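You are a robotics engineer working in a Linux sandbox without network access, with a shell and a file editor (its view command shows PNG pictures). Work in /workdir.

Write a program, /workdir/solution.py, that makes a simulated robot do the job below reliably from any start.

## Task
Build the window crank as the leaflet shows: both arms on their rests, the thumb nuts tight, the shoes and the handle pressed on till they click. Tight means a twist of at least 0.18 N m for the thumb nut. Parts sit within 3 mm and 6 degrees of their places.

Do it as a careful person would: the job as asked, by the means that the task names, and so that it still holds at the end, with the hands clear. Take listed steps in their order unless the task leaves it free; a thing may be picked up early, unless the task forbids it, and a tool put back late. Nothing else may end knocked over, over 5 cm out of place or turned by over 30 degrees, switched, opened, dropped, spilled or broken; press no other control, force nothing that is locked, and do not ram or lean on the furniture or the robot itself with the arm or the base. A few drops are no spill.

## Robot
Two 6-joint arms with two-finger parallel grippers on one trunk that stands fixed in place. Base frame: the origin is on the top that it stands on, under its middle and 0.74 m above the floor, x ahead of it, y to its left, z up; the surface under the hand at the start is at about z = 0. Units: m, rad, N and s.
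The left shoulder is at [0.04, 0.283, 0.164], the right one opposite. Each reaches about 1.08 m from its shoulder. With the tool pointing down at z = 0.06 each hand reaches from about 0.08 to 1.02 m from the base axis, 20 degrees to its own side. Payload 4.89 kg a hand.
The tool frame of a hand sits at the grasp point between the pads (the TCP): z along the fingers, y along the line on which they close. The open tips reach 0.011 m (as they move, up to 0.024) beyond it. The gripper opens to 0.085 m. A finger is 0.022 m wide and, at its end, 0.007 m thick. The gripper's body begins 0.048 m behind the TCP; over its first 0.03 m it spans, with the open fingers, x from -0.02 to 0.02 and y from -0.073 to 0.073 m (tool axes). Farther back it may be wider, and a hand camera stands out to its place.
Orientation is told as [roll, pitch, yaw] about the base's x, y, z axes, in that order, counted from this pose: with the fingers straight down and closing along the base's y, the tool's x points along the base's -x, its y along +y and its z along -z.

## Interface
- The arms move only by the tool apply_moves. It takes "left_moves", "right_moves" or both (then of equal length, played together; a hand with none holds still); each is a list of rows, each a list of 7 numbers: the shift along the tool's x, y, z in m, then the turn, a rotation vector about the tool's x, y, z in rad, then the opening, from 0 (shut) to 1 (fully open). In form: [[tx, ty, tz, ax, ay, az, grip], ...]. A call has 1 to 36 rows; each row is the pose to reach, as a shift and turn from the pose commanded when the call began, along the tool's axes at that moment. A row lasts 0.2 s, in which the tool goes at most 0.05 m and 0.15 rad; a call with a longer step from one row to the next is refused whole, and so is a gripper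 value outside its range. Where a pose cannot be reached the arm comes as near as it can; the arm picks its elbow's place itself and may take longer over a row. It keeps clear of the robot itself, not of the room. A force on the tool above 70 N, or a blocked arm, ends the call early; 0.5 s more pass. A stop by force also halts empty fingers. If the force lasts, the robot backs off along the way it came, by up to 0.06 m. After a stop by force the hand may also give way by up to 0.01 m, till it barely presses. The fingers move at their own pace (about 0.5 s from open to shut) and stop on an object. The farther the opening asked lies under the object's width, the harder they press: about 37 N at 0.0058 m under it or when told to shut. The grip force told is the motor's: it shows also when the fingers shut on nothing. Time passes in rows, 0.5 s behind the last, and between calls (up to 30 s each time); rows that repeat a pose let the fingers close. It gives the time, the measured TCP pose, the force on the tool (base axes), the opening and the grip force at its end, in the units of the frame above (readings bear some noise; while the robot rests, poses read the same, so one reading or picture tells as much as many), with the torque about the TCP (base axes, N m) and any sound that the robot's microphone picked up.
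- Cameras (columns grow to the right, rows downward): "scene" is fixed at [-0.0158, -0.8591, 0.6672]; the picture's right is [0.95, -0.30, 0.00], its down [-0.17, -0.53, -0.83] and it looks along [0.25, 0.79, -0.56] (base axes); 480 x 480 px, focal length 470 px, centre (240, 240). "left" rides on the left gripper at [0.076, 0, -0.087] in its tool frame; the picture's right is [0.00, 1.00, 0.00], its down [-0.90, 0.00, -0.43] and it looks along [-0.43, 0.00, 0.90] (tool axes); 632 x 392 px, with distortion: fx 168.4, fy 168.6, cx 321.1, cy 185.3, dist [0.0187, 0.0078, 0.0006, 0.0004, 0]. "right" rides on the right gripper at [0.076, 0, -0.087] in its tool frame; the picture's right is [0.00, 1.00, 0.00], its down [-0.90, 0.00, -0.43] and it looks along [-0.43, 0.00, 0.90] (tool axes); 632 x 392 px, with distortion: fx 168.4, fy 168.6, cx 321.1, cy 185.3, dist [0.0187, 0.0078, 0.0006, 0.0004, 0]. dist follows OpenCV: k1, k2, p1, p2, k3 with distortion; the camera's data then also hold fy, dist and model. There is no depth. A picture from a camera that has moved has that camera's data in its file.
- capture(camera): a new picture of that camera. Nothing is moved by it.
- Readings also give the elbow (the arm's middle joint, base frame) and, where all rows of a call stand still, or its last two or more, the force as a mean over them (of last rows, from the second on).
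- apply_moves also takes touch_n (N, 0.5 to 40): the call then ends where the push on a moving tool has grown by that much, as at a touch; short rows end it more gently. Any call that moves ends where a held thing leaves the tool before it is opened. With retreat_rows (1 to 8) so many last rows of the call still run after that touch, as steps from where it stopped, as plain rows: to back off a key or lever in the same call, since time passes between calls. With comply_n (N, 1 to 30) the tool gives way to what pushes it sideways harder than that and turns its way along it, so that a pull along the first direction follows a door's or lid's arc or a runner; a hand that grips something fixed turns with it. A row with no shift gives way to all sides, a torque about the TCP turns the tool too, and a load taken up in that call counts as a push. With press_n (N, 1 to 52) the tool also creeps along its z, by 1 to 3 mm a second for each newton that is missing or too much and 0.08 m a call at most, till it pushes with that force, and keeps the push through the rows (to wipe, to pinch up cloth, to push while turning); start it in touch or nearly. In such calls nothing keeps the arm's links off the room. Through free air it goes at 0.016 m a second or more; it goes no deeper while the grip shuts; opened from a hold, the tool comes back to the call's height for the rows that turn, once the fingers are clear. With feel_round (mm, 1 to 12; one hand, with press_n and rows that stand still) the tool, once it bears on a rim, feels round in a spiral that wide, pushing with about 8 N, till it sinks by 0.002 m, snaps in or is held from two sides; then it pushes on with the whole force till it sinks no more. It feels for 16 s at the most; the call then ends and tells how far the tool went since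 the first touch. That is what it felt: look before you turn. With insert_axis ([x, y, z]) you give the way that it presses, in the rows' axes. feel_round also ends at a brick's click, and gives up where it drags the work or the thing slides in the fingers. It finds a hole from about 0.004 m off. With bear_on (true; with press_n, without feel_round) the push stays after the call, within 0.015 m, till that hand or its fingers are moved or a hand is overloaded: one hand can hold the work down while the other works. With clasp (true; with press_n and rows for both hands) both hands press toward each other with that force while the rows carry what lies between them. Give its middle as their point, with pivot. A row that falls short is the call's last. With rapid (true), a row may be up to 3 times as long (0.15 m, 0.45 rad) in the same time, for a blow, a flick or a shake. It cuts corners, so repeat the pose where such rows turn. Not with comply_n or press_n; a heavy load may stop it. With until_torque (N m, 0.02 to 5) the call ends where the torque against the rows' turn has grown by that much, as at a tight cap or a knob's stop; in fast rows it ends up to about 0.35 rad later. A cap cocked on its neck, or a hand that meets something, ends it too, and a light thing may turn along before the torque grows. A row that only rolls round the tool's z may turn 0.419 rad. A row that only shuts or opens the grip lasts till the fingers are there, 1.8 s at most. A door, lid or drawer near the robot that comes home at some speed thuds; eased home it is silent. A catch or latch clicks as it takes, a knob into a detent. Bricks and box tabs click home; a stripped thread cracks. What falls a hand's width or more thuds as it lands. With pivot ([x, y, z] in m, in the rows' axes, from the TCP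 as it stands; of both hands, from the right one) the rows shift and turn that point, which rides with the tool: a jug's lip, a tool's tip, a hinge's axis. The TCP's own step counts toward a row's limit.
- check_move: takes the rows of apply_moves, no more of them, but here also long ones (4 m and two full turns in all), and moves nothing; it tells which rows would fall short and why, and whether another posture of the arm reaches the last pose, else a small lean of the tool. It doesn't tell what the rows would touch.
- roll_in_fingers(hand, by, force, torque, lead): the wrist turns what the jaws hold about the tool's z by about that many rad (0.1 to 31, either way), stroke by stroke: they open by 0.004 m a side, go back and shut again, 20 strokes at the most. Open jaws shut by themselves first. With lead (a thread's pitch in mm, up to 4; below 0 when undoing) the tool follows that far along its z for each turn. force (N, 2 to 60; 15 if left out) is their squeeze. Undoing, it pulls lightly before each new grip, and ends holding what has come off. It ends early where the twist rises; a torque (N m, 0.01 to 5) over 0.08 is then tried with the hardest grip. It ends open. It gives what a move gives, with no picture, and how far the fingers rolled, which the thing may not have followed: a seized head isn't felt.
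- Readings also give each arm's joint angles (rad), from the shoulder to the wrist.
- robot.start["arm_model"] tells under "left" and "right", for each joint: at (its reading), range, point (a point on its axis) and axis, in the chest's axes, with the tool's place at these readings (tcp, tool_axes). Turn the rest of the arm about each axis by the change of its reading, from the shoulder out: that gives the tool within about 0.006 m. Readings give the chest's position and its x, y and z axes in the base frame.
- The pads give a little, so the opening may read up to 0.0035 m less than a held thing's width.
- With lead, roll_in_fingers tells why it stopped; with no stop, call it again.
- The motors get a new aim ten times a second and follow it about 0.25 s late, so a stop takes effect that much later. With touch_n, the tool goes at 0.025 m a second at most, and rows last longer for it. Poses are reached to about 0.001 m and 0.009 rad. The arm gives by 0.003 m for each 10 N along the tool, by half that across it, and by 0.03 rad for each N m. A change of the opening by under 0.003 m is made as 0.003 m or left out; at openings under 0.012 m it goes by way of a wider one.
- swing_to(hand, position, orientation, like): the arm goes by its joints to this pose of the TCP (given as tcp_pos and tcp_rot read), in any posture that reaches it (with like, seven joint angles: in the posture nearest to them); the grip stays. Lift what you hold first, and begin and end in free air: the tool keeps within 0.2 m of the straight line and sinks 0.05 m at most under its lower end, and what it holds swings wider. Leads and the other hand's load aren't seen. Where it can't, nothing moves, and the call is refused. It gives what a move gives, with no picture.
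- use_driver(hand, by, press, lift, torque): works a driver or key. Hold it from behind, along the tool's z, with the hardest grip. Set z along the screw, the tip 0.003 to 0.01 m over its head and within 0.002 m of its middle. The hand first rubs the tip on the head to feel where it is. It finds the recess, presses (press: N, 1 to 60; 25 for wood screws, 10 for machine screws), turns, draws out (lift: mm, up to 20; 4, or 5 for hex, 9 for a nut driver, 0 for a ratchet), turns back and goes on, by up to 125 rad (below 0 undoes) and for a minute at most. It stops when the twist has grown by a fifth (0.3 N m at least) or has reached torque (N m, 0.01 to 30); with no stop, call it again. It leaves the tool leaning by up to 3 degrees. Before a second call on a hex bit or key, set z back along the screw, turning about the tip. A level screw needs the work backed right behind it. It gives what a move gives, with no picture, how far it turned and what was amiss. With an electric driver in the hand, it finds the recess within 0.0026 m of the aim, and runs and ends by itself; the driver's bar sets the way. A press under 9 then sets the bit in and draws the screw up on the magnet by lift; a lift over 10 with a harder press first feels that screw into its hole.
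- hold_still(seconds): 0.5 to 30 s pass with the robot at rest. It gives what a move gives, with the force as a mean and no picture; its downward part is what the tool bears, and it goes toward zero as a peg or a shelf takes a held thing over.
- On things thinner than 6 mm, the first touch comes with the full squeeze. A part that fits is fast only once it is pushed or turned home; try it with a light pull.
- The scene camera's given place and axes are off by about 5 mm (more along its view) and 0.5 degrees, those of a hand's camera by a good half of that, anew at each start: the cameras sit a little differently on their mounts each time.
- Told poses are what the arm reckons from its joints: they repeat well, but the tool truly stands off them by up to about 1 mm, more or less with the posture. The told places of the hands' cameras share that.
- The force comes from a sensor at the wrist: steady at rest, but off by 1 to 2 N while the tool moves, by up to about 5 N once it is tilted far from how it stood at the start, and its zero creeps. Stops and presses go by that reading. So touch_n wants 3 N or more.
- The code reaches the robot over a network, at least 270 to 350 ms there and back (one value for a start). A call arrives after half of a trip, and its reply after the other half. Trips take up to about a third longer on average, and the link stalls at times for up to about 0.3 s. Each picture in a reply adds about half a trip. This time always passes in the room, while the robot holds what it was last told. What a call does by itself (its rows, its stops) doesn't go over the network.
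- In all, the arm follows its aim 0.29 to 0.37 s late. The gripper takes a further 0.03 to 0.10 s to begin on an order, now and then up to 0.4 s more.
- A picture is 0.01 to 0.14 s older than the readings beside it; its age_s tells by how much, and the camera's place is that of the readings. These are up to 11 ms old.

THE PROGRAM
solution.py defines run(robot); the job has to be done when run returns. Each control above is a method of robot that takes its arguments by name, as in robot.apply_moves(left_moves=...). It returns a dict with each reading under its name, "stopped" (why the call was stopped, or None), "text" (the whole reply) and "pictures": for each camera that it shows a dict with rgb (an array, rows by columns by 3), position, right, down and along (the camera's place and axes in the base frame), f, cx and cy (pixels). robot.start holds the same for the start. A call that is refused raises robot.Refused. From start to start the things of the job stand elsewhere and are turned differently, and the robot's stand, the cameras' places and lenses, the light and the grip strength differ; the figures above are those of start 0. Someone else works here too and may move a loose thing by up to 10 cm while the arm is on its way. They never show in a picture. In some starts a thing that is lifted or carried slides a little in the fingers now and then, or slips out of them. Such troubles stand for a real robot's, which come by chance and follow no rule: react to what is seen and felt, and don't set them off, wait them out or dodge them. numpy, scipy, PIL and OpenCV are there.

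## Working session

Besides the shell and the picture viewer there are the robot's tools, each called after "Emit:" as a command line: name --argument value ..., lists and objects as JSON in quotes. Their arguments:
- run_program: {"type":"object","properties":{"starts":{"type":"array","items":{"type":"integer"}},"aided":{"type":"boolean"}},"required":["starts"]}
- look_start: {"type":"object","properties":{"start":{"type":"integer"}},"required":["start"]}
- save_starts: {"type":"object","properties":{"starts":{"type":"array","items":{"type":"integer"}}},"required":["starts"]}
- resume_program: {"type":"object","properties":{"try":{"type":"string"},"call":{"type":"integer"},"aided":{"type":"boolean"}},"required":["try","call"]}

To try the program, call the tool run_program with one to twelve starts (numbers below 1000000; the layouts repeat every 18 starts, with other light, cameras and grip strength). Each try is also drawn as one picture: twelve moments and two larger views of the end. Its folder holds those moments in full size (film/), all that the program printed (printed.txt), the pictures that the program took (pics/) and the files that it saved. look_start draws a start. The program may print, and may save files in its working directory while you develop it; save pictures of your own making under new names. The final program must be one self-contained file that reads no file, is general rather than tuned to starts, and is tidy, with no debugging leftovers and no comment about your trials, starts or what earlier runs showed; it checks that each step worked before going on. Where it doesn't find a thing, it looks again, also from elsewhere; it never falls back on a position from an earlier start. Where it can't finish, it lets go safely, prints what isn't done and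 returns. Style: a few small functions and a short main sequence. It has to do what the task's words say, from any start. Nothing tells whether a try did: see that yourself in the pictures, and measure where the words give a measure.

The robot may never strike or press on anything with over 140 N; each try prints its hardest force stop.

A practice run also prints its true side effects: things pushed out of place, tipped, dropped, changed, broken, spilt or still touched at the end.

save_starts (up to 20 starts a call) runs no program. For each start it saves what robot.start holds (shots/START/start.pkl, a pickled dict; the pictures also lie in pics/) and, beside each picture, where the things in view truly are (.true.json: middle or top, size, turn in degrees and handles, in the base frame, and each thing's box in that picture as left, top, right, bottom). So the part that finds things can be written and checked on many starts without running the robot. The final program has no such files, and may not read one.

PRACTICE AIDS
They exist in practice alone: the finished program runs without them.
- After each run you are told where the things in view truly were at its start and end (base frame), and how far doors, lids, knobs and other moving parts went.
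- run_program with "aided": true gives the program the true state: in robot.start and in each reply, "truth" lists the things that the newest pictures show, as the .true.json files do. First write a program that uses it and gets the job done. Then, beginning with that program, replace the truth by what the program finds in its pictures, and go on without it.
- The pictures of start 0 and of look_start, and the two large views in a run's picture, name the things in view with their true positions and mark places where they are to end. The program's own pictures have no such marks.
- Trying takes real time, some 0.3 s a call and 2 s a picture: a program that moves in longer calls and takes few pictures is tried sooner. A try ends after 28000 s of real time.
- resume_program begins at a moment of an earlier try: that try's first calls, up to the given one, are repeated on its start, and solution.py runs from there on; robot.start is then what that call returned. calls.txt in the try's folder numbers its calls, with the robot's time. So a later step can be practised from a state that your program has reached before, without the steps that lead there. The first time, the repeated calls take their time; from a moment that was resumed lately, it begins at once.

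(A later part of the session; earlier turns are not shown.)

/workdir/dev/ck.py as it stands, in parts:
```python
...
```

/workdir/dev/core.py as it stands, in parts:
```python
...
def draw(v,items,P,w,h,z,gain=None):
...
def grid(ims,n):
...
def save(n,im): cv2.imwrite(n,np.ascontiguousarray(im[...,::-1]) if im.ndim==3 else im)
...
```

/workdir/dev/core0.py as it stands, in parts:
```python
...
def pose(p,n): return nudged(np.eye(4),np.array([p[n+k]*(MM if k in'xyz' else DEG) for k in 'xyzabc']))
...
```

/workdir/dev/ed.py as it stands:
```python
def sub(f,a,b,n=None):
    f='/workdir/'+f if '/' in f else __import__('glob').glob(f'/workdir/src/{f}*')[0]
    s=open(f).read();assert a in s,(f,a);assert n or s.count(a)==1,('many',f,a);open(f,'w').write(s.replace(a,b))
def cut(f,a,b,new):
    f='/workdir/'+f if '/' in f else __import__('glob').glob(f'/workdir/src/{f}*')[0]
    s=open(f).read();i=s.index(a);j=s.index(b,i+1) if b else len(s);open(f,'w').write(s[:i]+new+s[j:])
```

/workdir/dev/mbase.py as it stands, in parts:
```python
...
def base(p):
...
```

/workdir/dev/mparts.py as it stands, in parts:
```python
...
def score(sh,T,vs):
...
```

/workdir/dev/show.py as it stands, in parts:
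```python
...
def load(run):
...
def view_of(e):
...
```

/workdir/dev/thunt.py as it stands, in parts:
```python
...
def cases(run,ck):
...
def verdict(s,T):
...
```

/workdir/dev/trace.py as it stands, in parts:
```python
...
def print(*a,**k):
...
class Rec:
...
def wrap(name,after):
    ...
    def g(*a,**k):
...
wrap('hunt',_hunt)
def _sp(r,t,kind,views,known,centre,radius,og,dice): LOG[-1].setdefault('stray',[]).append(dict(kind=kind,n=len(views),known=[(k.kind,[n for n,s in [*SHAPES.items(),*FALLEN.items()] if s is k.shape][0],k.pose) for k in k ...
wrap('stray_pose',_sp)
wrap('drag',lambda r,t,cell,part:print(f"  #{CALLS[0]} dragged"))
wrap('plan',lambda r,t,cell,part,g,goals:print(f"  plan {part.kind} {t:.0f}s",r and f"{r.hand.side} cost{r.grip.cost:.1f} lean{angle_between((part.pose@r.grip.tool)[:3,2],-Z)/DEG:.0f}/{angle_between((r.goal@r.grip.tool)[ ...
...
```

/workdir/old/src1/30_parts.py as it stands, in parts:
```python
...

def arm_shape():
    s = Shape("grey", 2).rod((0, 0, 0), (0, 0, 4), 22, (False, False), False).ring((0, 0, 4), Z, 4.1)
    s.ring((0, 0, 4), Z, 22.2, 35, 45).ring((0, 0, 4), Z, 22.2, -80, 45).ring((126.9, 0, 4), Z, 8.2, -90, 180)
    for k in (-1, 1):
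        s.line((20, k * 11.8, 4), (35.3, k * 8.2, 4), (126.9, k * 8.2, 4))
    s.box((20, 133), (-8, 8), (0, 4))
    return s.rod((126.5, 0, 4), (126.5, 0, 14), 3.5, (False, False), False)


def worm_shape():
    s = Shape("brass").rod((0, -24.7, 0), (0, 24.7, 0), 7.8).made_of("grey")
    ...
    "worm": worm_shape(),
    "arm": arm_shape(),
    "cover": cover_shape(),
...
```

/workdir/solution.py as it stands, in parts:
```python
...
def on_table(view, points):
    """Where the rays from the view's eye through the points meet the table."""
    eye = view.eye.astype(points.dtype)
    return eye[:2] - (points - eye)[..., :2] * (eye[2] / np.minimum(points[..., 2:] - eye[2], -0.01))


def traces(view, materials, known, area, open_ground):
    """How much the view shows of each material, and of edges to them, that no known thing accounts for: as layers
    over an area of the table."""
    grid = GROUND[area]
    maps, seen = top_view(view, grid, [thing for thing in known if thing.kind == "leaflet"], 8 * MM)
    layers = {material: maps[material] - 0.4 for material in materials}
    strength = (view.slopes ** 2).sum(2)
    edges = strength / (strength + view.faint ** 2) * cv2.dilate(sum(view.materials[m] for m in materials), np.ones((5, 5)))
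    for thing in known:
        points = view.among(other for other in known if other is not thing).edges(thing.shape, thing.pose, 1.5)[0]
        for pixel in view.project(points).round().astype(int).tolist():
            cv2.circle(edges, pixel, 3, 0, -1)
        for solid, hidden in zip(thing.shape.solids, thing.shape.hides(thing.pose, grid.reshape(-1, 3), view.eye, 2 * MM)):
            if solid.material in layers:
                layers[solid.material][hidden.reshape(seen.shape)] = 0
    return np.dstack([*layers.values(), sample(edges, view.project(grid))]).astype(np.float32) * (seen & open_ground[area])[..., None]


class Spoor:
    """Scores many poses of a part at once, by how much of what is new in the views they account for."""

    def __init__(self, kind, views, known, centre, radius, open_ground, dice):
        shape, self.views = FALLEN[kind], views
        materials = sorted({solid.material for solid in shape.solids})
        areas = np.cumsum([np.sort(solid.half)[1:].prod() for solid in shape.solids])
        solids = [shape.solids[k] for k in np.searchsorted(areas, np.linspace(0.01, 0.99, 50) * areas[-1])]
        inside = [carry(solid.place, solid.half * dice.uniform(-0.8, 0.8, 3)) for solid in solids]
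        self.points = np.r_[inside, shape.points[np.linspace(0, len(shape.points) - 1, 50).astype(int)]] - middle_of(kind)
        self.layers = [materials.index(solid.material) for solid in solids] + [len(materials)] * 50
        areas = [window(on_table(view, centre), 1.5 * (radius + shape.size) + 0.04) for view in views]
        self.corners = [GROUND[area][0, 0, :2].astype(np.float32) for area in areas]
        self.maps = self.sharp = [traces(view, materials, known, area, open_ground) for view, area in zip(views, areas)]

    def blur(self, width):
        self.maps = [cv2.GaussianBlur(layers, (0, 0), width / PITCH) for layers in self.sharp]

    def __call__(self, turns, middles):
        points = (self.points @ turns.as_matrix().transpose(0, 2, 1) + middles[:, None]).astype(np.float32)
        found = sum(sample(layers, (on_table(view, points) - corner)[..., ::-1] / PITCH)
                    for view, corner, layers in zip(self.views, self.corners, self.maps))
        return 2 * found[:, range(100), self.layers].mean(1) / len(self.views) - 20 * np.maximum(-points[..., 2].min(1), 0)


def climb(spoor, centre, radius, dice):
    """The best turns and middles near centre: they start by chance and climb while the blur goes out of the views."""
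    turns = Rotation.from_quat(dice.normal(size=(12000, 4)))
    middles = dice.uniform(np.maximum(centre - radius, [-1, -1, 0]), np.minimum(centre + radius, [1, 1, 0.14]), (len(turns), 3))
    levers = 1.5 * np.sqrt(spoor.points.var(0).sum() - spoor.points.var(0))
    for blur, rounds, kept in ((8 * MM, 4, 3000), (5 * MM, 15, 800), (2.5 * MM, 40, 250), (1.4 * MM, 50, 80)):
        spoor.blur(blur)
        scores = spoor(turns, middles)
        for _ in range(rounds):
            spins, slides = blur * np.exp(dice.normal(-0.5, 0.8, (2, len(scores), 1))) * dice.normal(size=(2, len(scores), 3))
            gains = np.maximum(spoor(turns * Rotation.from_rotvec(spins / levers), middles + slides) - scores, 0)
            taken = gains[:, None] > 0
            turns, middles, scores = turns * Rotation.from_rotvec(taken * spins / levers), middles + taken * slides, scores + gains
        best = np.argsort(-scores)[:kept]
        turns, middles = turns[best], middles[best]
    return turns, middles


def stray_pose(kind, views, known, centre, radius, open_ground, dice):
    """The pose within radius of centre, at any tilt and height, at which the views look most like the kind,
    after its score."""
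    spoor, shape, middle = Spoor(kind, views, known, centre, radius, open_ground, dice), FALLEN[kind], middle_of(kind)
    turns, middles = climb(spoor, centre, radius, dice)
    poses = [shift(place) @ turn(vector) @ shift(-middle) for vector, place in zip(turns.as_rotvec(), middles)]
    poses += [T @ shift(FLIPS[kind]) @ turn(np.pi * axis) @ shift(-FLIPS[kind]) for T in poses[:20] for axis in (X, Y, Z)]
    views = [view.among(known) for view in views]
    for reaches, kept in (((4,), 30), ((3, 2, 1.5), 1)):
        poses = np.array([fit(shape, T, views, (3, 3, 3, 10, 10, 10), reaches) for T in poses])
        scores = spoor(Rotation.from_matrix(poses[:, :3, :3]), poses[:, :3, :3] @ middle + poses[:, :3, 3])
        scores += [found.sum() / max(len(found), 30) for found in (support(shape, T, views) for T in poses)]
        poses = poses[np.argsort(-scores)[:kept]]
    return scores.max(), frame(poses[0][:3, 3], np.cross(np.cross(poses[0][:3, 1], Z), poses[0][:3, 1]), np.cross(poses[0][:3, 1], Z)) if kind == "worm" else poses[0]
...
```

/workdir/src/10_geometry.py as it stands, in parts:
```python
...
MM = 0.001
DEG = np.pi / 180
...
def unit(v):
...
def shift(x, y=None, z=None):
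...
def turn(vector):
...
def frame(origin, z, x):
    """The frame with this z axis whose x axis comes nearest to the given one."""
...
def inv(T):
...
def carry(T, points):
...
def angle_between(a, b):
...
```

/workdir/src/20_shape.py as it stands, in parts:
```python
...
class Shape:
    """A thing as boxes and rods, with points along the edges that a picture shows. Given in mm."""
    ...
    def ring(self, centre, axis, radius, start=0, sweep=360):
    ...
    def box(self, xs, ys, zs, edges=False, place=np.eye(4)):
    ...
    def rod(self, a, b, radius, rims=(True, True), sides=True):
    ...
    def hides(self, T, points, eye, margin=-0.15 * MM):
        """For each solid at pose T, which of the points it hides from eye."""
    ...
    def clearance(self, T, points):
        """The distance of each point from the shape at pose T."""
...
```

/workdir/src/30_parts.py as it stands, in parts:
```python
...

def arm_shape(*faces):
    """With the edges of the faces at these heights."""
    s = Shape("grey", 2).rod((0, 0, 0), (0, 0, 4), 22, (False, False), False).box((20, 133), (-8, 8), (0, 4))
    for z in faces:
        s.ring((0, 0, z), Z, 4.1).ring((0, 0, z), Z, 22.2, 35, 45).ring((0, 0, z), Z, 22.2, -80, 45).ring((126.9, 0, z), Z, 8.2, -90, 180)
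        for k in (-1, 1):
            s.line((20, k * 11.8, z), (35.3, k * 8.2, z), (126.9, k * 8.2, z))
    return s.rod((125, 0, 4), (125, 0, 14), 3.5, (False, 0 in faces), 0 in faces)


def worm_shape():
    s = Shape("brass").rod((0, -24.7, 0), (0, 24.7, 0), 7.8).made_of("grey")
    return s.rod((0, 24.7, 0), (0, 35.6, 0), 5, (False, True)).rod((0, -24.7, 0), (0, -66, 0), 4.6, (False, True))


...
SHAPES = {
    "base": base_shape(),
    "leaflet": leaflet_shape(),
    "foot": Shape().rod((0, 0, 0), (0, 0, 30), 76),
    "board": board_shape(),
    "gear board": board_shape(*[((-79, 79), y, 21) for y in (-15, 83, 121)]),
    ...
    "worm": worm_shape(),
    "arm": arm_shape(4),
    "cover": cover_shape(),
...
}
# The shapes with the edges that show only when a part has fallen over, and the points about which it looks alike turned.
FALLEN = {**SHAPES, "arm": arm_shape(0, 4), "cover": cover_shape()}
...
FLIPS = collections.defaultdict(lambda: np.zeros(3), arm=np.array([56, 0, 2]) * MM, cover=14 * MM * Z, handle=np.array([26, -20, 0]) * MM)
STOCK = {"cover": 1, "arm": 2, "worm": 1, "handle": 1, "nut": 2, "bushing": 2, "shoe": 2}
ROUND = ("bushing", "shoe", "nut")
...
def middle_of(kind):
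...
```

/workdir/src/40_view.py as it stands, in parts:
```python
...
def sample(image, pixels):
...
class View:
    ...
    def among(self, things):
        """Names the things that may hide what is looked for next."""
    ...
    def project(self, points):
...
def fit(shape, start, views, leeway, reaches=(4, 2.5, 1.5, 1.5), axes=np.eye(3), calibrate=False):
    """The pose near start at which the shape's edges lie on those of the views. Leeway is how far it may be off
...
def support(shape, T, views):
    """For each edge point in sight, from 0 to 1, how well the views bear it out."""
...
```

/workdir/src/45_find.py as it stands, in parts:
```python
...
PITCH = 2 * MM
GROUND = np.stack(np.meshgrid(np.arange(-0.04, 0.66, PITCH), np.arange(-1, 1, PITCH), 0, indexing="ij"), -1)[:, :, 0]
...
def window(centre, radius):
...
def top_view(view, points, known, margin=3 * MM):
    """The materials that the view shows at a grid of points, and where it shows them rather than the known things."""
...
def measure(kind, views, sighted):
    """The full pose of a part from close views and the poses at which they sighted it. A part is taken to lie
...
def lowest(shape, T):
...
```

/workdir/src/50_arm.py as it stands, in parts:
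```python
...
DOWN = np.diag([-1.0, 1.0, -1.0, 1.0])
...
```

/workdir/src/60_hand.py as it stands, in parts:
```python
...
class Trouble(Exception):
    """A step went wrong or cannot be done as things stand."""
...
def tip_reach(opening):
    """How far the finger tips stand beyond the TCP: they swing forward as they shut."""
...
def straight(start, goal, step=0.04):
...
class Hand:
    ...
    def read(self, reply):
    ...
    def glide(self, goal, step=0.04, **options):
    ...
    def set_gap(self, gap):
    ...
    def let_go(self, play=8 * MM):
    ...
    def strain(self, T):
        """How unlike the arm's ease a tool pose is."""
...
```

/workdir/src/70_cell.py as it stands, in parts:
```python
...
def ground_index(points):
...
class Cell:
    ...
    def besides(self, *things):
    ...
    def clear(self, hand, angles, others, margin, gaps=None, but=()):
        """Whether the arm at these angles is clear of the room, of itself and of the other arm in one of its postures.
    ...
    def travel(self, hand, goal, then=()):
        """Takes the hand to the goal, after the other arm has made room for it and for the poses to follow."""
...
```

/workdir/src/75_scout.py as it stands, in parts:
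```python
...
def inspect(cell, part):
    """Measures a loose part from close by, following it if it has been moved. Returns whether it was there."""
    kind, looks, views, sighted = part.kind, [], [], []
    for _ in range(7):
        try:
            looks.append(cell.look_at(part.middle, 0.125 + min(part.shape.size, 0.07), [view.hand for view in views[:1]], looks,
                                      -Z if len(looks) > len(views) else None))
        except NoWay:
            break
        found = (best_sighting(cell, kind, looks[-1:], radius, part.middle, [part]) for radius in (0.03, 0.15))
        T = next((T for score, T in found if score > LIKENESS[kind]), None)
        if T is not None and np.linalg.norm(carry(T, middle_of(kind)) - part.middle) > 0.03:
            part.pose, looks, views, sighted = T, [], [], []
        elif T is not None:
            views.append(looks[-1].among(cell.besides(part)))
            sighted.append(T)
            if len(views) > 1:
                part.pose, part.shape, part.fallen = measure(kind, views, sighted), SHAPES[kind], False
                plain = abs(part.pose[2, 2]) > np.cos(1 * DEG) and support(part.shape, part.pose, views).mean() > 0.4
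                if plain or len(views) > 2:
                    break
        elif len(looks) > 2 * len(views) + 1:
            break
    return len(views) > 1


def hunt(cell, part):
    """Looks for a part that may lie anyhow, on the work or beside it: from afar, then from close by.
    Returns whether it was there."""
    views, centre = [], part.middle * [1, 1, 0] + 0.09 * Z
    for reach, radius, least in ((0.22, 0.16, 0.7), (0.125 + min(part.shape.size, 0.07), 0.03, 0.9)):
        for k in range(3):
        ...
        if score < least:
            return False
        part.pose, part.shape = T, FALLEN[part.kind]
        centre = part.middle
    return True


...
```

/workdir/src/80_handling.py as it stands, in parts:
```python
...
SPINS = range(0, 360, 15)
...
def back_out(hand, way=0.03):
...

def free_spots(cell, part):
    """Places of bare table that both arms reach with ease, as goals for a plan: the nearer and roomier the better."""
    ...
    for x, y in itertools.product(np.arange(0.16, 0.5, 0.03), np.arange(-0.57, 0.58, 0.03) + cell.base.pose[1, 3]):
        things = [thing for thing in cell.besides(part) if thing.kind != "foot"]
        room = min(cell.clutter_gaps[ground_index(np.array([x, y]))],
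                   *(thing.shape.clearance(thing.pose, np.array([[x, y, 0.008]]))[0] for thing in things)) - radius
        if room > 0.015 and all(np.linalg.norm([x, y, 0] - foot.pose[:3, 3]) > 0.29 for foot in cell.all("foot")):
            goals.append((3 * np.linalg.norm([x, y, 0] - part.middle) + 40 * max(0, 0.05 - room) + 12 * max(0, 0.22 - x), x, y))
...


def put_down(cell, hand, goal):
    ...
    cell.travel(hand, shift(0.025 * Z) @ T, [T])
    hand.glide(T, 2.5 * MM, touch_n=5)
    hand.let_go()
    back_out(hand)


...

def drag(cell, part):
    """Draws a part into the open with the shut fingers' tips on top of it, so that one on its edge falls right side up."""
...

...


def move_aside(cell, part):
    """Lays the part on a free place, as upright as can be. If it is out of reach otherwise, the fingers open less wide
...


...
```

View /tmp/a.png

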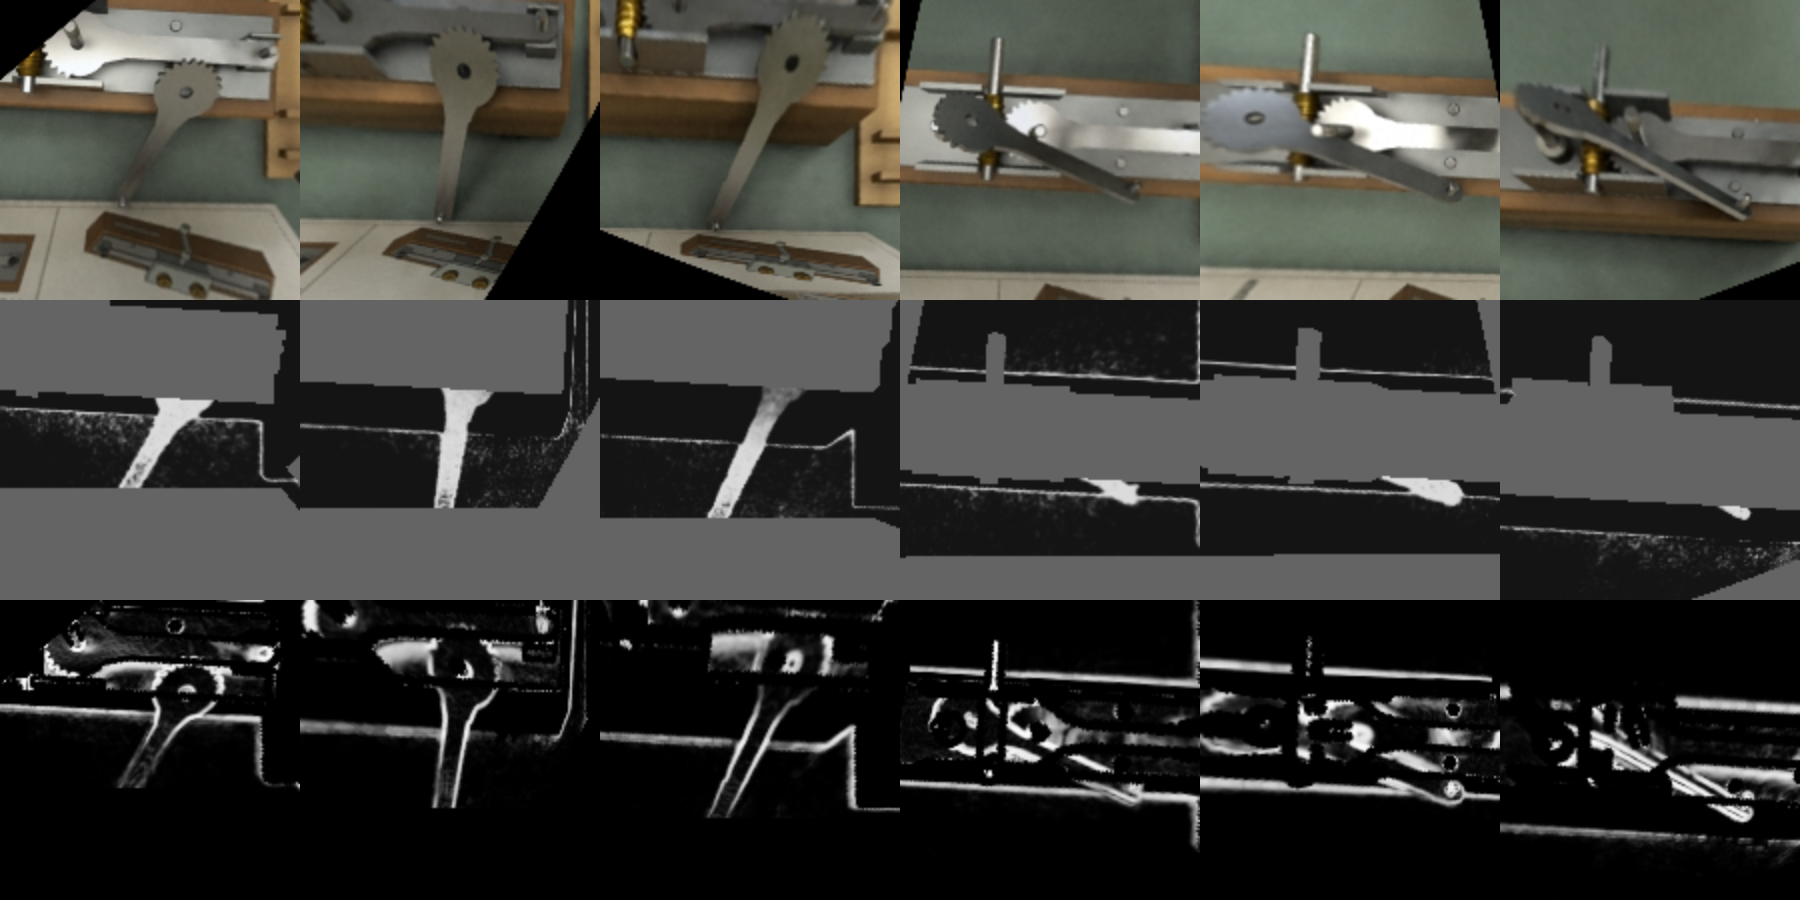

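```bash
cd /workdir; cat > src/47_stray.py <<'E'


# ---------------------------------------------------------------- finding a part that has fallen and may lie anyhow

def on_table(view, points):
    """Where the rays from the view's eye through the points meet the table."""
    eye = view.eye.astype(points.dtype)
    return eye[:2] - (points - eye)[..., :2] * (eye[2] / np.minimum(points[..., 2:] - eye[2], -0.01))


def new_edges(view, known):
    """For each pixel, how clearly it lies on an edge that no known thing has."""
    strength = np.linalg.norm(view.slopes, axis=2)
    ridges = cv2.morphologyEx(strength, cv2.MORPH_TOPHAT, np.ones((5, 5))) ** 2
    edges = ridges / (ridges + (0.6 * view.faint) ** 2)
    for thing in known:
        points = view.among(other for other in known if other is not thing).edges(thing.shape, thing.pose, 1.5)[0]
        for pixel in view.project(points).round().astype(int).tolist():
            cv2.circle(edges, pixel, 2, 0, -1)
    return edges


def traces(view, materials, known, grid):
    """How much the view shows of each material, and of edges to them, that no known thing accounts for: as layers
    over a grid of points on the table."""
    patches = [cv2.morphologyEx(view.materials[material], cv2.MORPH_OPEN, np.ones((3, 3))) for material in materials]
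    edges = new_edges(view, known) * cv2.dilate(sum(patches), np.ones((5, 5)))
    layers = sample(np.dstack([*(patch - 0.4 for patch in patches), edges]).astype(np.float32), view.project(grid))
    for thing in known:
        for solid, hidden in zip(thing.shape.solids, thing.shape.hides(thing.pose, grid.reshape(-1, 3), view.eye, 2 * MM)):
            if solid.material in materials:
                layers[hidden.reshape(grid.shape[:2]), materials.index(solid.material)] = 0
    return layers * top_view(view, grid, [thing for thing in known if thing.kind == "leaflet"], 8 * MM)[1][..., None]


class Spoor:
    """Scores many poses of a part at once, by how much of what is new in the views they account for."""

    def __init__(self, kind, views, known, centre, radius, open_ground, dice):
        shape, self.views = FALLEN[kind], views
        materials = sorted({solid.material for solid in shape.solids})
        areas = np.cumsum([np.sort(solid.half)[1:].prod() for solid in shape.solids])
        solids = [shape.solids[k] for k in np.searchsorted(areas, np.linspace(0.01, 0.99, 40) * areas[-1])]
        inside = [carry(solid.place, solid.half * dice.uniform(-0.8, 0.8, 3)) for solid in solids]
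        self.points = np.r_[inside, shape.points[np.linspace(0, len(shape.points) - 1, 60).astype(int)]] - middle_of(kind)
        self.layers = [materials.index(solid.material) for solid in solids] + [len(materials)] * 60
        areas = [window(on_table(view, centre), 1.5 * (radius + shape.size) + 0.04) for view in views]
        self.corners = [GROUND[area][0, 0, :2].astype(np.float32) for area in areas]
        self.maps = self.sharp = [traces(view, materials, known, GROUND[area]) * open_ground[area][..., None]
                                  for view, area in zip(views, areas)]

    def blur(self, width):
        self.maps = [cv2.GaussianBlur(layers, (0, 0), width / PITCH) for layers in self.sharp]

    def __call__(self, turns, middles):
        points = (self.points @ turns.as_matrix().transpose(0, 2, 1) + middles[:, None]).astype(np.float32)
        found = sum(sample(layers, (on_table(view, points) - corner)[..., ::-1] / PITCH)
                    for view, corner, layers in zip(self.views, self.corners, self.maps))
        return 2.5 * found[:, range(100), self.layers].mean(1) / len(self.views) - 20 * np.maximum(-points[..., 2].min(1), 0)


def climb(spoor, centre, radius, dice):
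    """The best turns and middles near centre: they start by chance and climb while the blur goes out of the views."""
    turns = Rotation.from_quat(dice.normal(size=(12000, 4)))
    middles = dice.uniform(np.maximum(centre - radius, [-1, -1, 0]), np.minimum(centre + radius, [1, 1, 0.14]), (len(turns), 3))
    levers = 1.5 * np.sqrt(spoor.points.var(0).sum() - spoor.points.var(0))
    for blur, rounds, kept in ((8 * MM, 4, 3000), (4 * MM, 20, 800), (2 * MM, 50, 250), (1 * MM, 60, 60)):
        spoor.blur(blur)
        scores = spoor(turns, middles)
        for _ in range(rounds):
            spins, slides = blur * np.exp(dice.normal(-0.5, 0.8, (2, len(scores), 1))) * dice.normal(size=(2, len(scores), 3))
            gains = np.maximum(spoor(turns * Rotation.from_rotvec(spins / levers), middles + slides) - scores, 0)
            taken = gains[:, None] > 0
            turns, middles, scores = turns * Rotation.from_rotvec(taken * spins / levers), middles + taken * slides, scores + gains
        best = np.argsort(-scores)[:kept]
        turns, middles = turns[best], middles[best]
    return turns, middles


def stray_pose(kind, views, known, centre, radius, open_ground, dice):
    """The pose within radius of centre, at any tilt and height, at which the views look most like the kind,
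    after its score."""
    spoor, shape, middle = Spoor(kind, views, known, centre, radius, open_ground, dice), FALLEN[kind], middle_of(kind)
    turns, middles = climb(spoor, centre, radius, dice)
    poses = [shift(place) @ turn(vector) @ shift(-middle) for vector, place in zip(turns.as_rotvec(), middles)]
    views, pivot = [view.among(known) for view in views], shift(FLIPS[kind])
    for reaches, kept in (((3,), 10), ((3, 2), 10), ((2, 1.5), 1)):
        if reaches == (3, 2):
            poses = [T @ pivot @ turn(np.pi * axis) @ inv(pivot) for T in poses for axis in (0 * X, X, Y, Z)]
        poses = np.array([fit(shape, T, views, (2, 2, 2, 6, 6, 6), reaches) for T in poses])
        scores = spoor(Rotation.from_matrix(poses[:, :3, :3]), poses[:, :3, :3] @ middle + poses[:, :3, 3])
        scores += [2 * found.sum() / max(len(found), len(shape.points)) for found in (support(shape, T, views) for T in poses)]
        scores -= [np.mean([thing.shape.clearance(thing.pose, carry(T, spoor.points[:40] + middle) + MM * Z) == 0 for thing in known], axis=1).sum() for T in poses]
        DEBUG.append((poses, scores))
        poses = poses[np.argsort(-scores)[:kept]]
    T = poses[0]
    return scores.max(), frame(T[:3, 3], T[:3, 1], Z) @ frame(0 * X, X, -Y) if kind == "worm" else T
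DEBUG = []
E
cat > /tmp/h.py <<'E'
exec(open('/workdir/dev/thunt.py').read())
want=eval(sys.argv[1]);dice=np.random.default_rng(int(sys.argv[2]) if len(sys.argv)>2 else 0)
for run,ck in (('039_124',('037_124',5)),('038_118',('037_118',1))):
  for s in cases(run,ck):
    if not want(s): continue
    DEBUG.clear();t0=time.time();sc,T=stray_pose(s['kind'],[view_of(e) for e in s['es']],s['known'],s['centre'],s['radius'],s['og'],dice)
    ok,txt=verdict(s,T);st=[]
    for P,S in DEBUG:
        o=np.argsort(-S);g=[bool(verdict(s,P[k])[0]) for k in o];st.append(f"{g.index(True)}:{S[o][g.index(True)]:.2f}" if True in g else '-');
    bad=[S[k] for k in o if not verdict(s,P[k])[0]]
    print(run[:3],s['call'],s['kind'],s['n'],'OK ' if ok else 'BAD',txt,f"{sc:.2f}",*st,f"rival {bad[0] if bad else 0:.2f} {time.time()-t0:.0f}s",flush=True)
E
python3 -c "
exec(open('/workdir/dev/core.py').read());T=turn([.1,.5,.2]);print(T[:3,1],frame(T[:3, 3], T[:3, 1], Z) @ frame(0 * X, X, -Y))"
(./py /tmp/h.py "lambda s:s['kind']=='arm' and s['n']==6" > /tmp/o1 & ./py /tmp/h.py "lambda s:s['kind']=='arm' and s['n']==3" > /tmp/o2; wait); cat /tmp/o1 /tmp/o2
```

```text
[-0.17  0.98  0.14] [[-0.99  0.17  0.02  0.  ]
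 [-0.17 -0.98 -0.14  0.  ]
 [ 0.   -0.14  0.99  0.  ]
 [ 0.    0.    0.    1.  ]]
pictures 418 entries 417
039 258 arm 6 BAD e10 t0/180 2.07 16:2.02 10:2.01 - rival 2.07 15s
039 293 arm 6 OK  e1 t176/176 2.99 0:2.98 0:2.99 0:2.99 rival 0.00 15s
039 425 arm 6 OK  e1 t35/35 1.43 0:1.41 4:1.42 0:1.43 rival 1.42 15s
039 527 arm 6 BAD absent 1.47 - - - rival 1.47 14s
039 560 arm 6 OK  e2 t0/2 2.81 0:2.78 0:2.81 0:2.81 rival 0.00 15s
039 597 arm 6 OK  e1 t149/149 2.15 0:2.13 0:2.15 0:2.15 rival 0.00 16s
039 627 arm 6 OK  e1 t149/149 1.99 0:1.96 0:1.98 0:1.99 rival 0.00 15s
039 660 arm 6 OK  e2 t0/0 2.74 0:2.74 0:2.74 0:2.74 rival 0.00 14s
039 697 arm 6 OK  e2 t44/45 1.60 0:1.59 0:1.60 0:1.60 rival 0.00 15s
039 799 arm 6 BAD absent 1.47 - - - rival 1.47 15s
039 901 arm 6 OK  e2 t44/45 1.72 0:1.67 0:1.71 0:1.72 rival 1.70 16s
039 1007 arm 6 BAD absent 0.21 - - - rival 0.21 14s
pictures 122 entries 121
pictures 418 entries 417
039 249 arm 3 BAD e9 t0/180 2.16 0:2.02 1:2.12 4:2.14 rival 2.16 11s
039 284 arm 3 OK  e2 t176/175 3.01 - 0:3.02 0:3.01 rival 2.94 11s
039 321 arm 3 BAD absent 0.82 - - - rival 0.82 11s
039 416 arm 3 BAD e44 t35/116 1.09 - - - rival 1.09 11s
039 518 arm 3 BAD absent 1.17 - - - rival 1.17 11s
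039 551 arm 3 OK  e2 t0/1 3.10 0:2.92 0:3.09 0:3.10 rival 2.97 11s
039 588 arm 3 OK  e1 t149/149 2.02 0:1.98 0:2.02 0:2.02 rival 1.95 12s
039 618 arm 3 OK  e1 t149/149 1.98 - 0:1.96 0:1.98 rival 1.90 13s
039 651 arm 3 OK  e2 t0/2 2.46 0:2.39 0:2.46 0:2.46 rival 2.31 11s
039 688 arm 3 BAD e12 t44/150 1.50 - - - rival 1.50 10s
039 790 arm 3 BAD e20 t44/126 1.20 - - - rival 1.20 12s
039 892 arm 3 BAD e31 t44/77 1.19 - - - rival 1.19 10s
039 998 arm 3 BAD absent 1.22 - - - rival 1.22 10s
pictures 122 entries 121
```

```bash
cd /workdir; cat > /tmp/h2.py <<'E'
exec(open('/workdir/dev/thunt.py').read())
dice=np.random.default_rng(0);out=[]
for s in cases('039_124',('037_124',5)):
    if s['n']==6 and s['call'] in eval(sys.argv[1]):
        sc,T=stray_pose(s['kind'],[view_of(e) for e in s['es']],s['known'],s['centre'],s['radius'],s['og'],dice)
        p=shift(FLIPS[s['kind']])
        if abs(angle_between(T[:3,2],Z)/DEG-s['t']['tilt'])>60: T=T@p@turn(np.pi*X)@inv(p)
        out.append((s['call'],T))
pickle.dump(out,open(sys.argv[2],'wb'))
E
(./py /tmp/h2.py "(258,293,425,560,597,660,697)" /tmp/q1.pkl & ./py /tmp/h2.py "(1072,1109,1144,1183,1217,1256)" /tmp/q2.pkl; wait)
cat > /tmp/h3.py <<'E'
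exec(open('/workdir/dev/thunt.py').read())
P=dict(pickle.load(open('/tmp/q1.pkl','rb')));ims=[]
for s in cases('039_124',('037_124',5)):
    if s['call'] in (258,293,560,597):
        T=P[s['call']]
        for e in s['es'][3:]:
            v=view_of(e);ims+=[draw(v,it,carry(T,[.125,0,.007]),36,36,7) for it in([],[(FALLEN['arm'],T)])]
save('/tmp/a.png',grid(ims,6))
E
./py /tmp/h3.py
```

```text
pictures 418 entries 417
pictures 418 entries 417
pictures 418 entries 417
```

View /tmp/a.png

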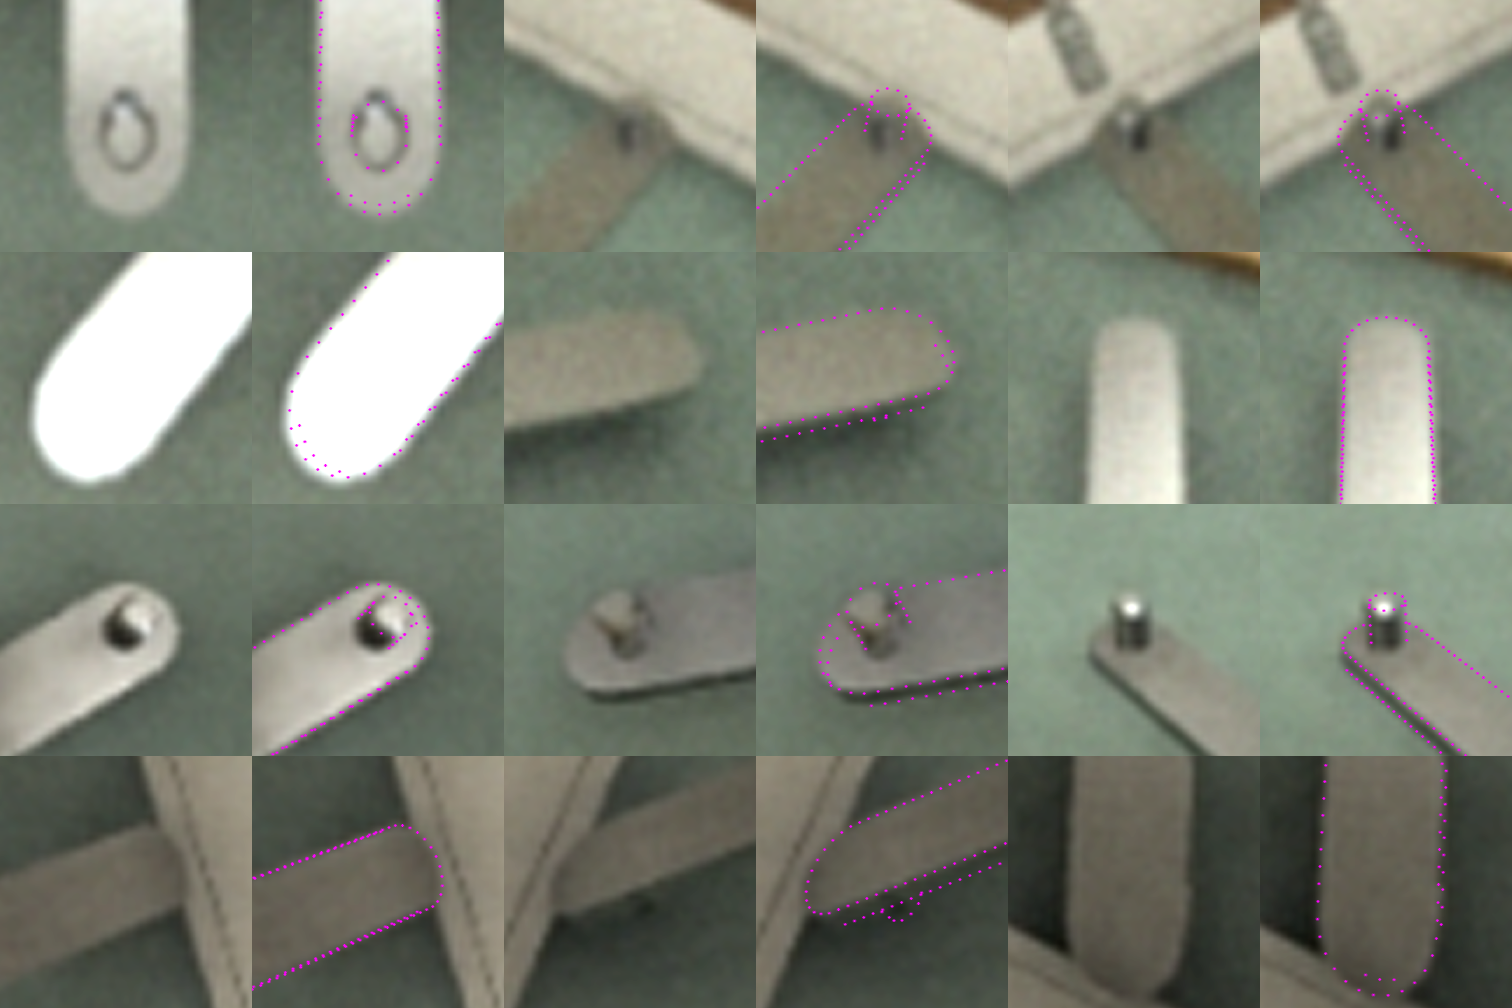

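```bash
cd /workdir; cat > /tmp/h3.py <<'E'
exec(open('/workdir/dev/thunt.py').read())
P=dict(pickle.load(open('/tmp/q1.pkl','rb'))+pickle.load(open('/tmp/q2.pkl','rb')))
import copy
M={'arm':Shape("grey",1).box((20,133),(-8,8),(0,4)).rod((125,0,4),(125,0,14),3.5),'cover':Shape("grey",2).box((-56,56),(-29,29),(10,18))}
for k in(-1,1): M['cover'].rod((k*31.5,0,0),(k*31.5,0,10),9)
for s in cases('039_124',('037_124',5)):
    if s['call'] in P:
        T=P[s['call']];p=shift(FLIPS[s['kind']]);F=T@p@turn(np.pi*X)@inv(p);V=[view_of(e).among(s['known']) for e in s['es']]
        o=[]
        for Q in (T,F):
            a=support(M[s['kind']],Q,V);c=np.concatenate([v.edges(M[s['kind']],Q,1.5)[3] for v in V]);o.append(f"n{len(a)} sup{a.mean() if len(a) else 0:.2f} cl{c.mean() if len(a) else 0:.2f}")
        print(s['call'],s['kind'],verdict(s,T)[1],' | '.join(o))
E
./py /tmp/h3.py
```

```text
pictures 418 entries 417
258 arm e1 t0/0 n329 sup0.35 cl0.59 | n6 sup0.02 cl0.05
293 arm e1 t176/176 n6 sup0.02 cl0.13 | n275 sup0.03 cl0.11
425 arm e1 t35/35 n283 sup0.27 cl0.54 | n34 sup0.01 cl0.05
560 arm e2 t0/2 n328 sup0.39 cl0.69 | n18 sup0.27 cl0.52
597 arm e1 t149/149 n20 sup0.14 cl0.35 | n329 sup0.07 cl0.17
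660 arm e2 t0/0 n328 sup0.39 cl0.63 | n6 sup0.09 cl0.50
697 arm e2 t44/45 n329 sup0.20 cl0.45 | n82 sup0.08 cl0.23
1072 cover e2 t164/165 n553 sup0.21 cl0.53 | n0 sup0.00 cl0.00
1109 cover e1 t180/180 n622 sup0.29 cl0.63 | n0 sup0.00 cl0.00
1144 cover e1 t0/0 n0 sup0.00 cl0.00 | n629 sup0.03 cl0.08
1183 cover e2 t36/35 n0 sup0.00 cl0.00 | n635 sup0.06 cl0.17
1217 cover e1 t0/0 n0 sup0.00 cl0.00 | n623 sup0.03 cl0.08
1256 cover e1 t0/0 n0 sup0.00 cl0.00 | n584 sup0.03 cl0.08
```

```bash
cd /workdir; python3 - <<'E'
exec(open('dev/ed.py').read())
cut('30','def arm_shape(*faces):','def worm_shape','''def arm_shape():
    s = Shape("grey", 2).rod((0, 0, 0), (0, 0, 4), 22, (False, False), False).ring((0, 0, 4), Z, 4.1)
    s.ring((0, 0, 4), Z, 22.2, 35, 45).ring((0, 0, 4), Z, 22.2, -80, 45).ring((126.9, 0, 4), Z, 8.2, -90, 180)
    for k in (-1, 1):
        s.line((20, k * 11.8, 4), (35.3, k * 8.2, 4), (126.9, k * 8.2, 4))
    s.box((20, 133), (-8, 8), (0, 4))
    return s.rod((125, 0, 4), (125, 0, 14), 3.5, (False, False), False)


''')
sub('30','"arm": arm_shape(4),','"arm": arm_shape(),')
cut('30','# The shapes with the edges that show','STOCK = {','''# For the flat parts: the edges that only one side has, and the turn that brings the other side up.
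TELLS = {"arm": (Shape().box((20, 133), (-8, 8), (0, 4)).rod((125, 0, 4), (125, 0, 14), 3.5), shift(4 * MM * Z) @ turn(np.pi * X)),
         "cover": (Shape().box((-56, 56), (-29, 29), (10, 18)).rod((-31.5, 0, 0), (-31.5, 0, 10), 9).rod((31.5, 0, 0), (31.5, 0, 10), 9),
                   shift(28 * MM * Z) @ turn(np.pi * X))}
''')
sub('47','shape, self.views = FALLEN[kind], views','shape, self.views = SHAPES[kind], views')
cut('47','def stray_pose(',None,'''def right_side(kind, T, views):
    """The pose with the worm's z axis upward, or with that side of a flat part up which the views show."""
    if kind == "worm":
        return frame(T[:3, 3], Z - T[2, 1] * T[:3, 1], np.cross(T[:3, 1], Z))
    if kind in TELLS:
        marks, flip = TELLS[kind]
        return max((T, T @ flip), key=lambda T: sum((view.edges(marks, T, 1.5)[3] - 0.3).sum() for view in views))
    return T


def stray_pose(kind, views, known, centre, radius, open_ground, dice):
    """The pose within radius of centre, at any tilt and height, at which the views look most like the kind,
    after its score."""
    spoor, shape, middle = Spoor(kind, views, known, centre, radius, open_ground, dice), SHAPES[kind], middle_of(kind)
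    turns, middles = climb(spoor, centre, radius, dice)
    poses = [shift(place) @ turn(vector) @ shift(-middle) for vector, place in zip(turns.as_rotvec(), middles)]
    poses += [T @ (TELLS[kind][1] if kind in TELLS else turn(np.pi * X)) for T in poses[:20]]
    views = [view.among(known) for view in views]
    for reaches, kept in (((3,), 15), ((3, 2, 1.5), 1)):
        poses = np.array([fit(shape, T, views, (2, 2, 2, 6, 6, 6), reaches) for T in poses])
        scores = spoor(Rotation.from_matrix(poses[:, :3, :3]), poses[:, :3, :3] @ middle + poses[:, :3, 3])
        for k, T in enumerate(poses):
            found, inside = support(shape, T, views), carry(T, spoor.points[:40] + middle) + MM * Z
            scores[k] += 2 * found.sum() / max(len(found), 0.4 * len(views) * len(shape.points))
            scores[k] -= sum(np.mean(thing.shape.clearance(thing.pose, inside) == 0) for thing in known)
        DEBUG.append(([right_side(kind, T, views) for T in poses], scores))
        poses = poses[np.argsort(-scores)[:kept]]
    return scores.max(), right_side(kind, poses[0], views)
DEBUG = []
''')
sub('75','part.pose, part.shape, part.fallen = measure(kind, views, sighted), SHAPES[kind], False','part.pose, part.fallen = measure(kind, views, sighted), False')
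sub('75','''        part.pose, part.shape = T, FALLEN[part.kind]
''','''        part.pose = T
''')
sub('75','((0.22, 0.16, 0.7), (0.125 + min(part.shape.size, 0.07), 0.03, 0.9))','((0.22, 0.16, 0.9), (0.125 + min(part.shape.size, 0.07), 0.05, 1.25))')
sub('dev/trace.py','[*SHAPES.items(),*FALLEN.items()]','SHAPES.items()',2)
sub('dev/trace.py',"wrap('drag',lambda r,t,cell,part:print(f\"  #{CALLS[0]} dragged\"))","wrap('shove',lambda r,t,cell,part:print(f\"  #{CALLS[0]} shoved {t:.0f}s to b{carry(inv(cell.base.pose),part.middle)*1e3}\"))")
cut('80','def drag(','def move_aside','''def slides(cell, part):
    """Ways by which the part can slide, first those that soon end in the open and lay it right side up."""
    skin, found = carry(shift(2 * MM * Z) @ part.pose, part.shape.skin), []
    for way in map(heading, cell.dice.uniform(0, 2 * np.pi, 90)):
        rooms = ((far, space(cell, part, skin + far * way)) for far in np.arange(0.02, 0.21, 0.02))
        found += [(far - 4 * min(room, 0.045) + 0.05 * way @ part.pose[:3, 2], far * way)
                  for far, room in itertools.takewhile(lambda pair: pair[1] > 0, rooms)]
    return [way for _, way in sorted(found, key=lambda pair: pair[0])]


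def shove(cell, part):
    """Pushes a part into the open with the shut fingers."""
    tools = [turn(spin * DEG * Z) @ turn(lean * DEG * Y) @ DOWN @ shift(0, 0, -tip_reach(0)) for spin in SPINS for lean in (0, 20)]
    for way in slides(cell, part):
        line = part.middle - np.outer(np.arange(0.12, 0, -2 * MM), unit(way))
        start = line[np.argmax(part.shape.clearance(part.pose, line) < 0.018)] * [1, 1, 0] + (max(lowest(part.shape, part.pose), 0) + 2 * MM) * Z
        if space(cell, part, start[None] + 0.012 * Z) < 0.012:
            continue
        poses = [shift(start + 0.011 * abs(T[2, 0]) * Z) @ T for T in tools]
        for hand, T in sorted(itertools.product(cell.hands, poses), key=lambda pair: pair[0].strain(pair[1]))[:40]:
            rows = straight(T, shift(part.middle * [1, 1, 0] + way - start * [1, 1, 0] - (start - line[0]) * 0) @ T, 0.02)
            rows = straight(T, shift(way + 0.01 * unit(way)) @ T, 0.02)
            if cell.reaches(hand, [T], MM, gaps=[0.0]) and cell.reaches(hand, rows, MM, gaps=[0.0], but=[part]):
                hand.set_gap(0)
                cell.travel(hand, shift(0.025 * Z) @ T, [T, rows[-1]])
                if not hand.glide(T, 3 * MM, touch_n=5):
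                    hand.glide(rows[-1], 5 * MM, touch_n=7)
                part.pose, part.fallen = shift((hand.pose - T)[:3, 3] * [1, 1, 0]) @ part.pose, True
                hand.glide(shift(-0.005 * unit(way)) @ hand.aim)
                return back_out(hand)
    raise Trouble(f"the {part.kind} lies where no hand can take it")


''')
sub('80','''            rows = straight(T, shift(part.middle * [1, 1, 0] + way - start * [1, 1, 0] - (start - line[0]) * 0) @ T, 0.02)
''','')
sub('80','    drag(cell, part)','    shove(cell, part)')
sub('80','''def free_spots(cell, part):''','''def space(cell, part, points):
    """How far the points are from the clutter and from all things but the part."""
    return min(cell.clutter_gaps[ground_index(points)].min(), *(thing.shape.clearance(thing.pose, points).min() for thing in cell.besides(part)))


def free_spots(cell, part):''')
cut('80','        things = [thing for thing in cell.besides(part) if thing.kind != "foot"]','        if room > 0.015','''        room = space(cell, part, np.array([[x, y, 0.008]])) - radius
''')
sub('80','''    hand.glide(T, 2.5 * MM, touch_n=5)
    hand.let_go()
''','''    hand.glide(T, 2.5 * MM, touch_n=5)
    hand.let_go(0.04 if hand.load.kind == "arm" and goal[2, 2] < 0.9 else 8 * MM)  # a tilted arm's gear must pass the fingers
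''')
E
(./py /tmp/h.py "lambda s:s['kind']=='arm' and s['n']==6" > /tmp/o1 & ./py /tmp/h.py "lambda s:s['kind']!='arm' and s['n']==6 and s['call']<1300" > /tmp/o2; wait); cat /tmp/o1 /tmp/o2 | grep -v pictures
```

```text
039 258 arm 6 BAD e5 t0/2 2.14 2:2.14 10:2.13 rival 2.14 16s
039 293 arm 6 OK  e1 t176/176 3.27 0:3.27 0:3.27 rival 0.00 15s
039 425 arm 6 BAD e4 t35/35 1.67 2:1.65 2:1.67 rival 1.67 15s
039 527 arm 6 BAD absent 1.76 - - rival 1.76 15s
039 560 arm 6 BAD e5 t0/2 3.16 40:3.02 - rival 3.16 15s
039 597 arm 6 OK  e4 t149/148 2.51 0:2.54 0:2.51 rival 0.00 16s
039 627 arm 6 BAD e5 t149/149 2.24 8:2.23 10:2.23 rival 2.24 15s
039 660 arm 6 OK  e4 t0/0 3.29 0:3.29 0:3.29 rival 0.00 15s
039 697 arm 6 OK  e2 t44/45 1.84 0:1.83 0:1.84 rival 1.56 16s
039 799 arm 6 BAD absent 1.50 - - rival 1.50 15s
039 901 arm 6 OK  e2 t44/45 1.95 0:1.92 0:1.95 rival 1.84 16s
039 1007 arm 6 BAD absent -0.06 - - rival -0.06 14s
039 1072 cover 6 OK  e1 t164/164 2.10 0:2.11 0:2.10 rival 0.00 15s
039 1109 cover 6 OK  e1 t180/180 3.11 0:3.11 0:3.11 rival 0.00 15s
039 1144 cover 6 OK  e1 t0/0 3.11 0:3.11 0:3.11 rival 0.00 15s
039 1183 cover 6 OK  e2 t36/35 2.53 0:2.53 0:2.53 rival 0.00 14s
039 1217 cover 6 OK  e1 t0/0 3.15 0:3.15 0:3.15 rival 0.00 16s
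039 1256 cover 6 OK  e1 t0/0 3.08 0:3.08 0:3.08 rival 0.00 16s
039 1289 cover 6 OK  e1 t0/0 3.11 0:3.10 0:3.11 rival 0.00 16s
038 112 worm 6 OK  e2 t90/2 1.82 0:1.85 0:1.82 rival 0.00 12s
038 152 worm 6 OK  e2 t90/0 1.95 0:1.94 0:1.95 rival 0.00 13s
038 173 worm 6 OK  e2 t90/2 1.98 0:1.96 0:1.98 rival 0.00 12s
038 194 worm 6 OK  e2 t90/1 1.90 0:1.84 0:1.90 rival 0.00 11s
038 257 bushing 6 OK  e1 t180/3 2.76 0:2.74 0:2.76 rival 0.00 10s
038 297 bushing 6 OK  e1 t180/178 2.99 0:2.99 0:2.99 rival 0.00 9s
038 330 bushing 6 BAD absent 2.88 - - rival 2.88 9s
038 367 bushing 6 OK  e1 t180/178 2.92 0:2.92 0:2.92 rival 0.00 9s
038 400 bushing 6 OK  e0 t180/179 2.89 0:2.89 0:2.89 rival 0.00 9s
038 438 bushing 6 OK  e1 t0/1 2.78 0:2.76 0:2.78 rival 0.00 9s
038 475 bushing 6 OK  e1 t0/0 2.78 0:2.79 0:2.78 rival 0.00 9s
038 512 bushing 6 OK  e2 t0/179 2.93 0:2.92 0:2.93 rival 0.00 9s
```

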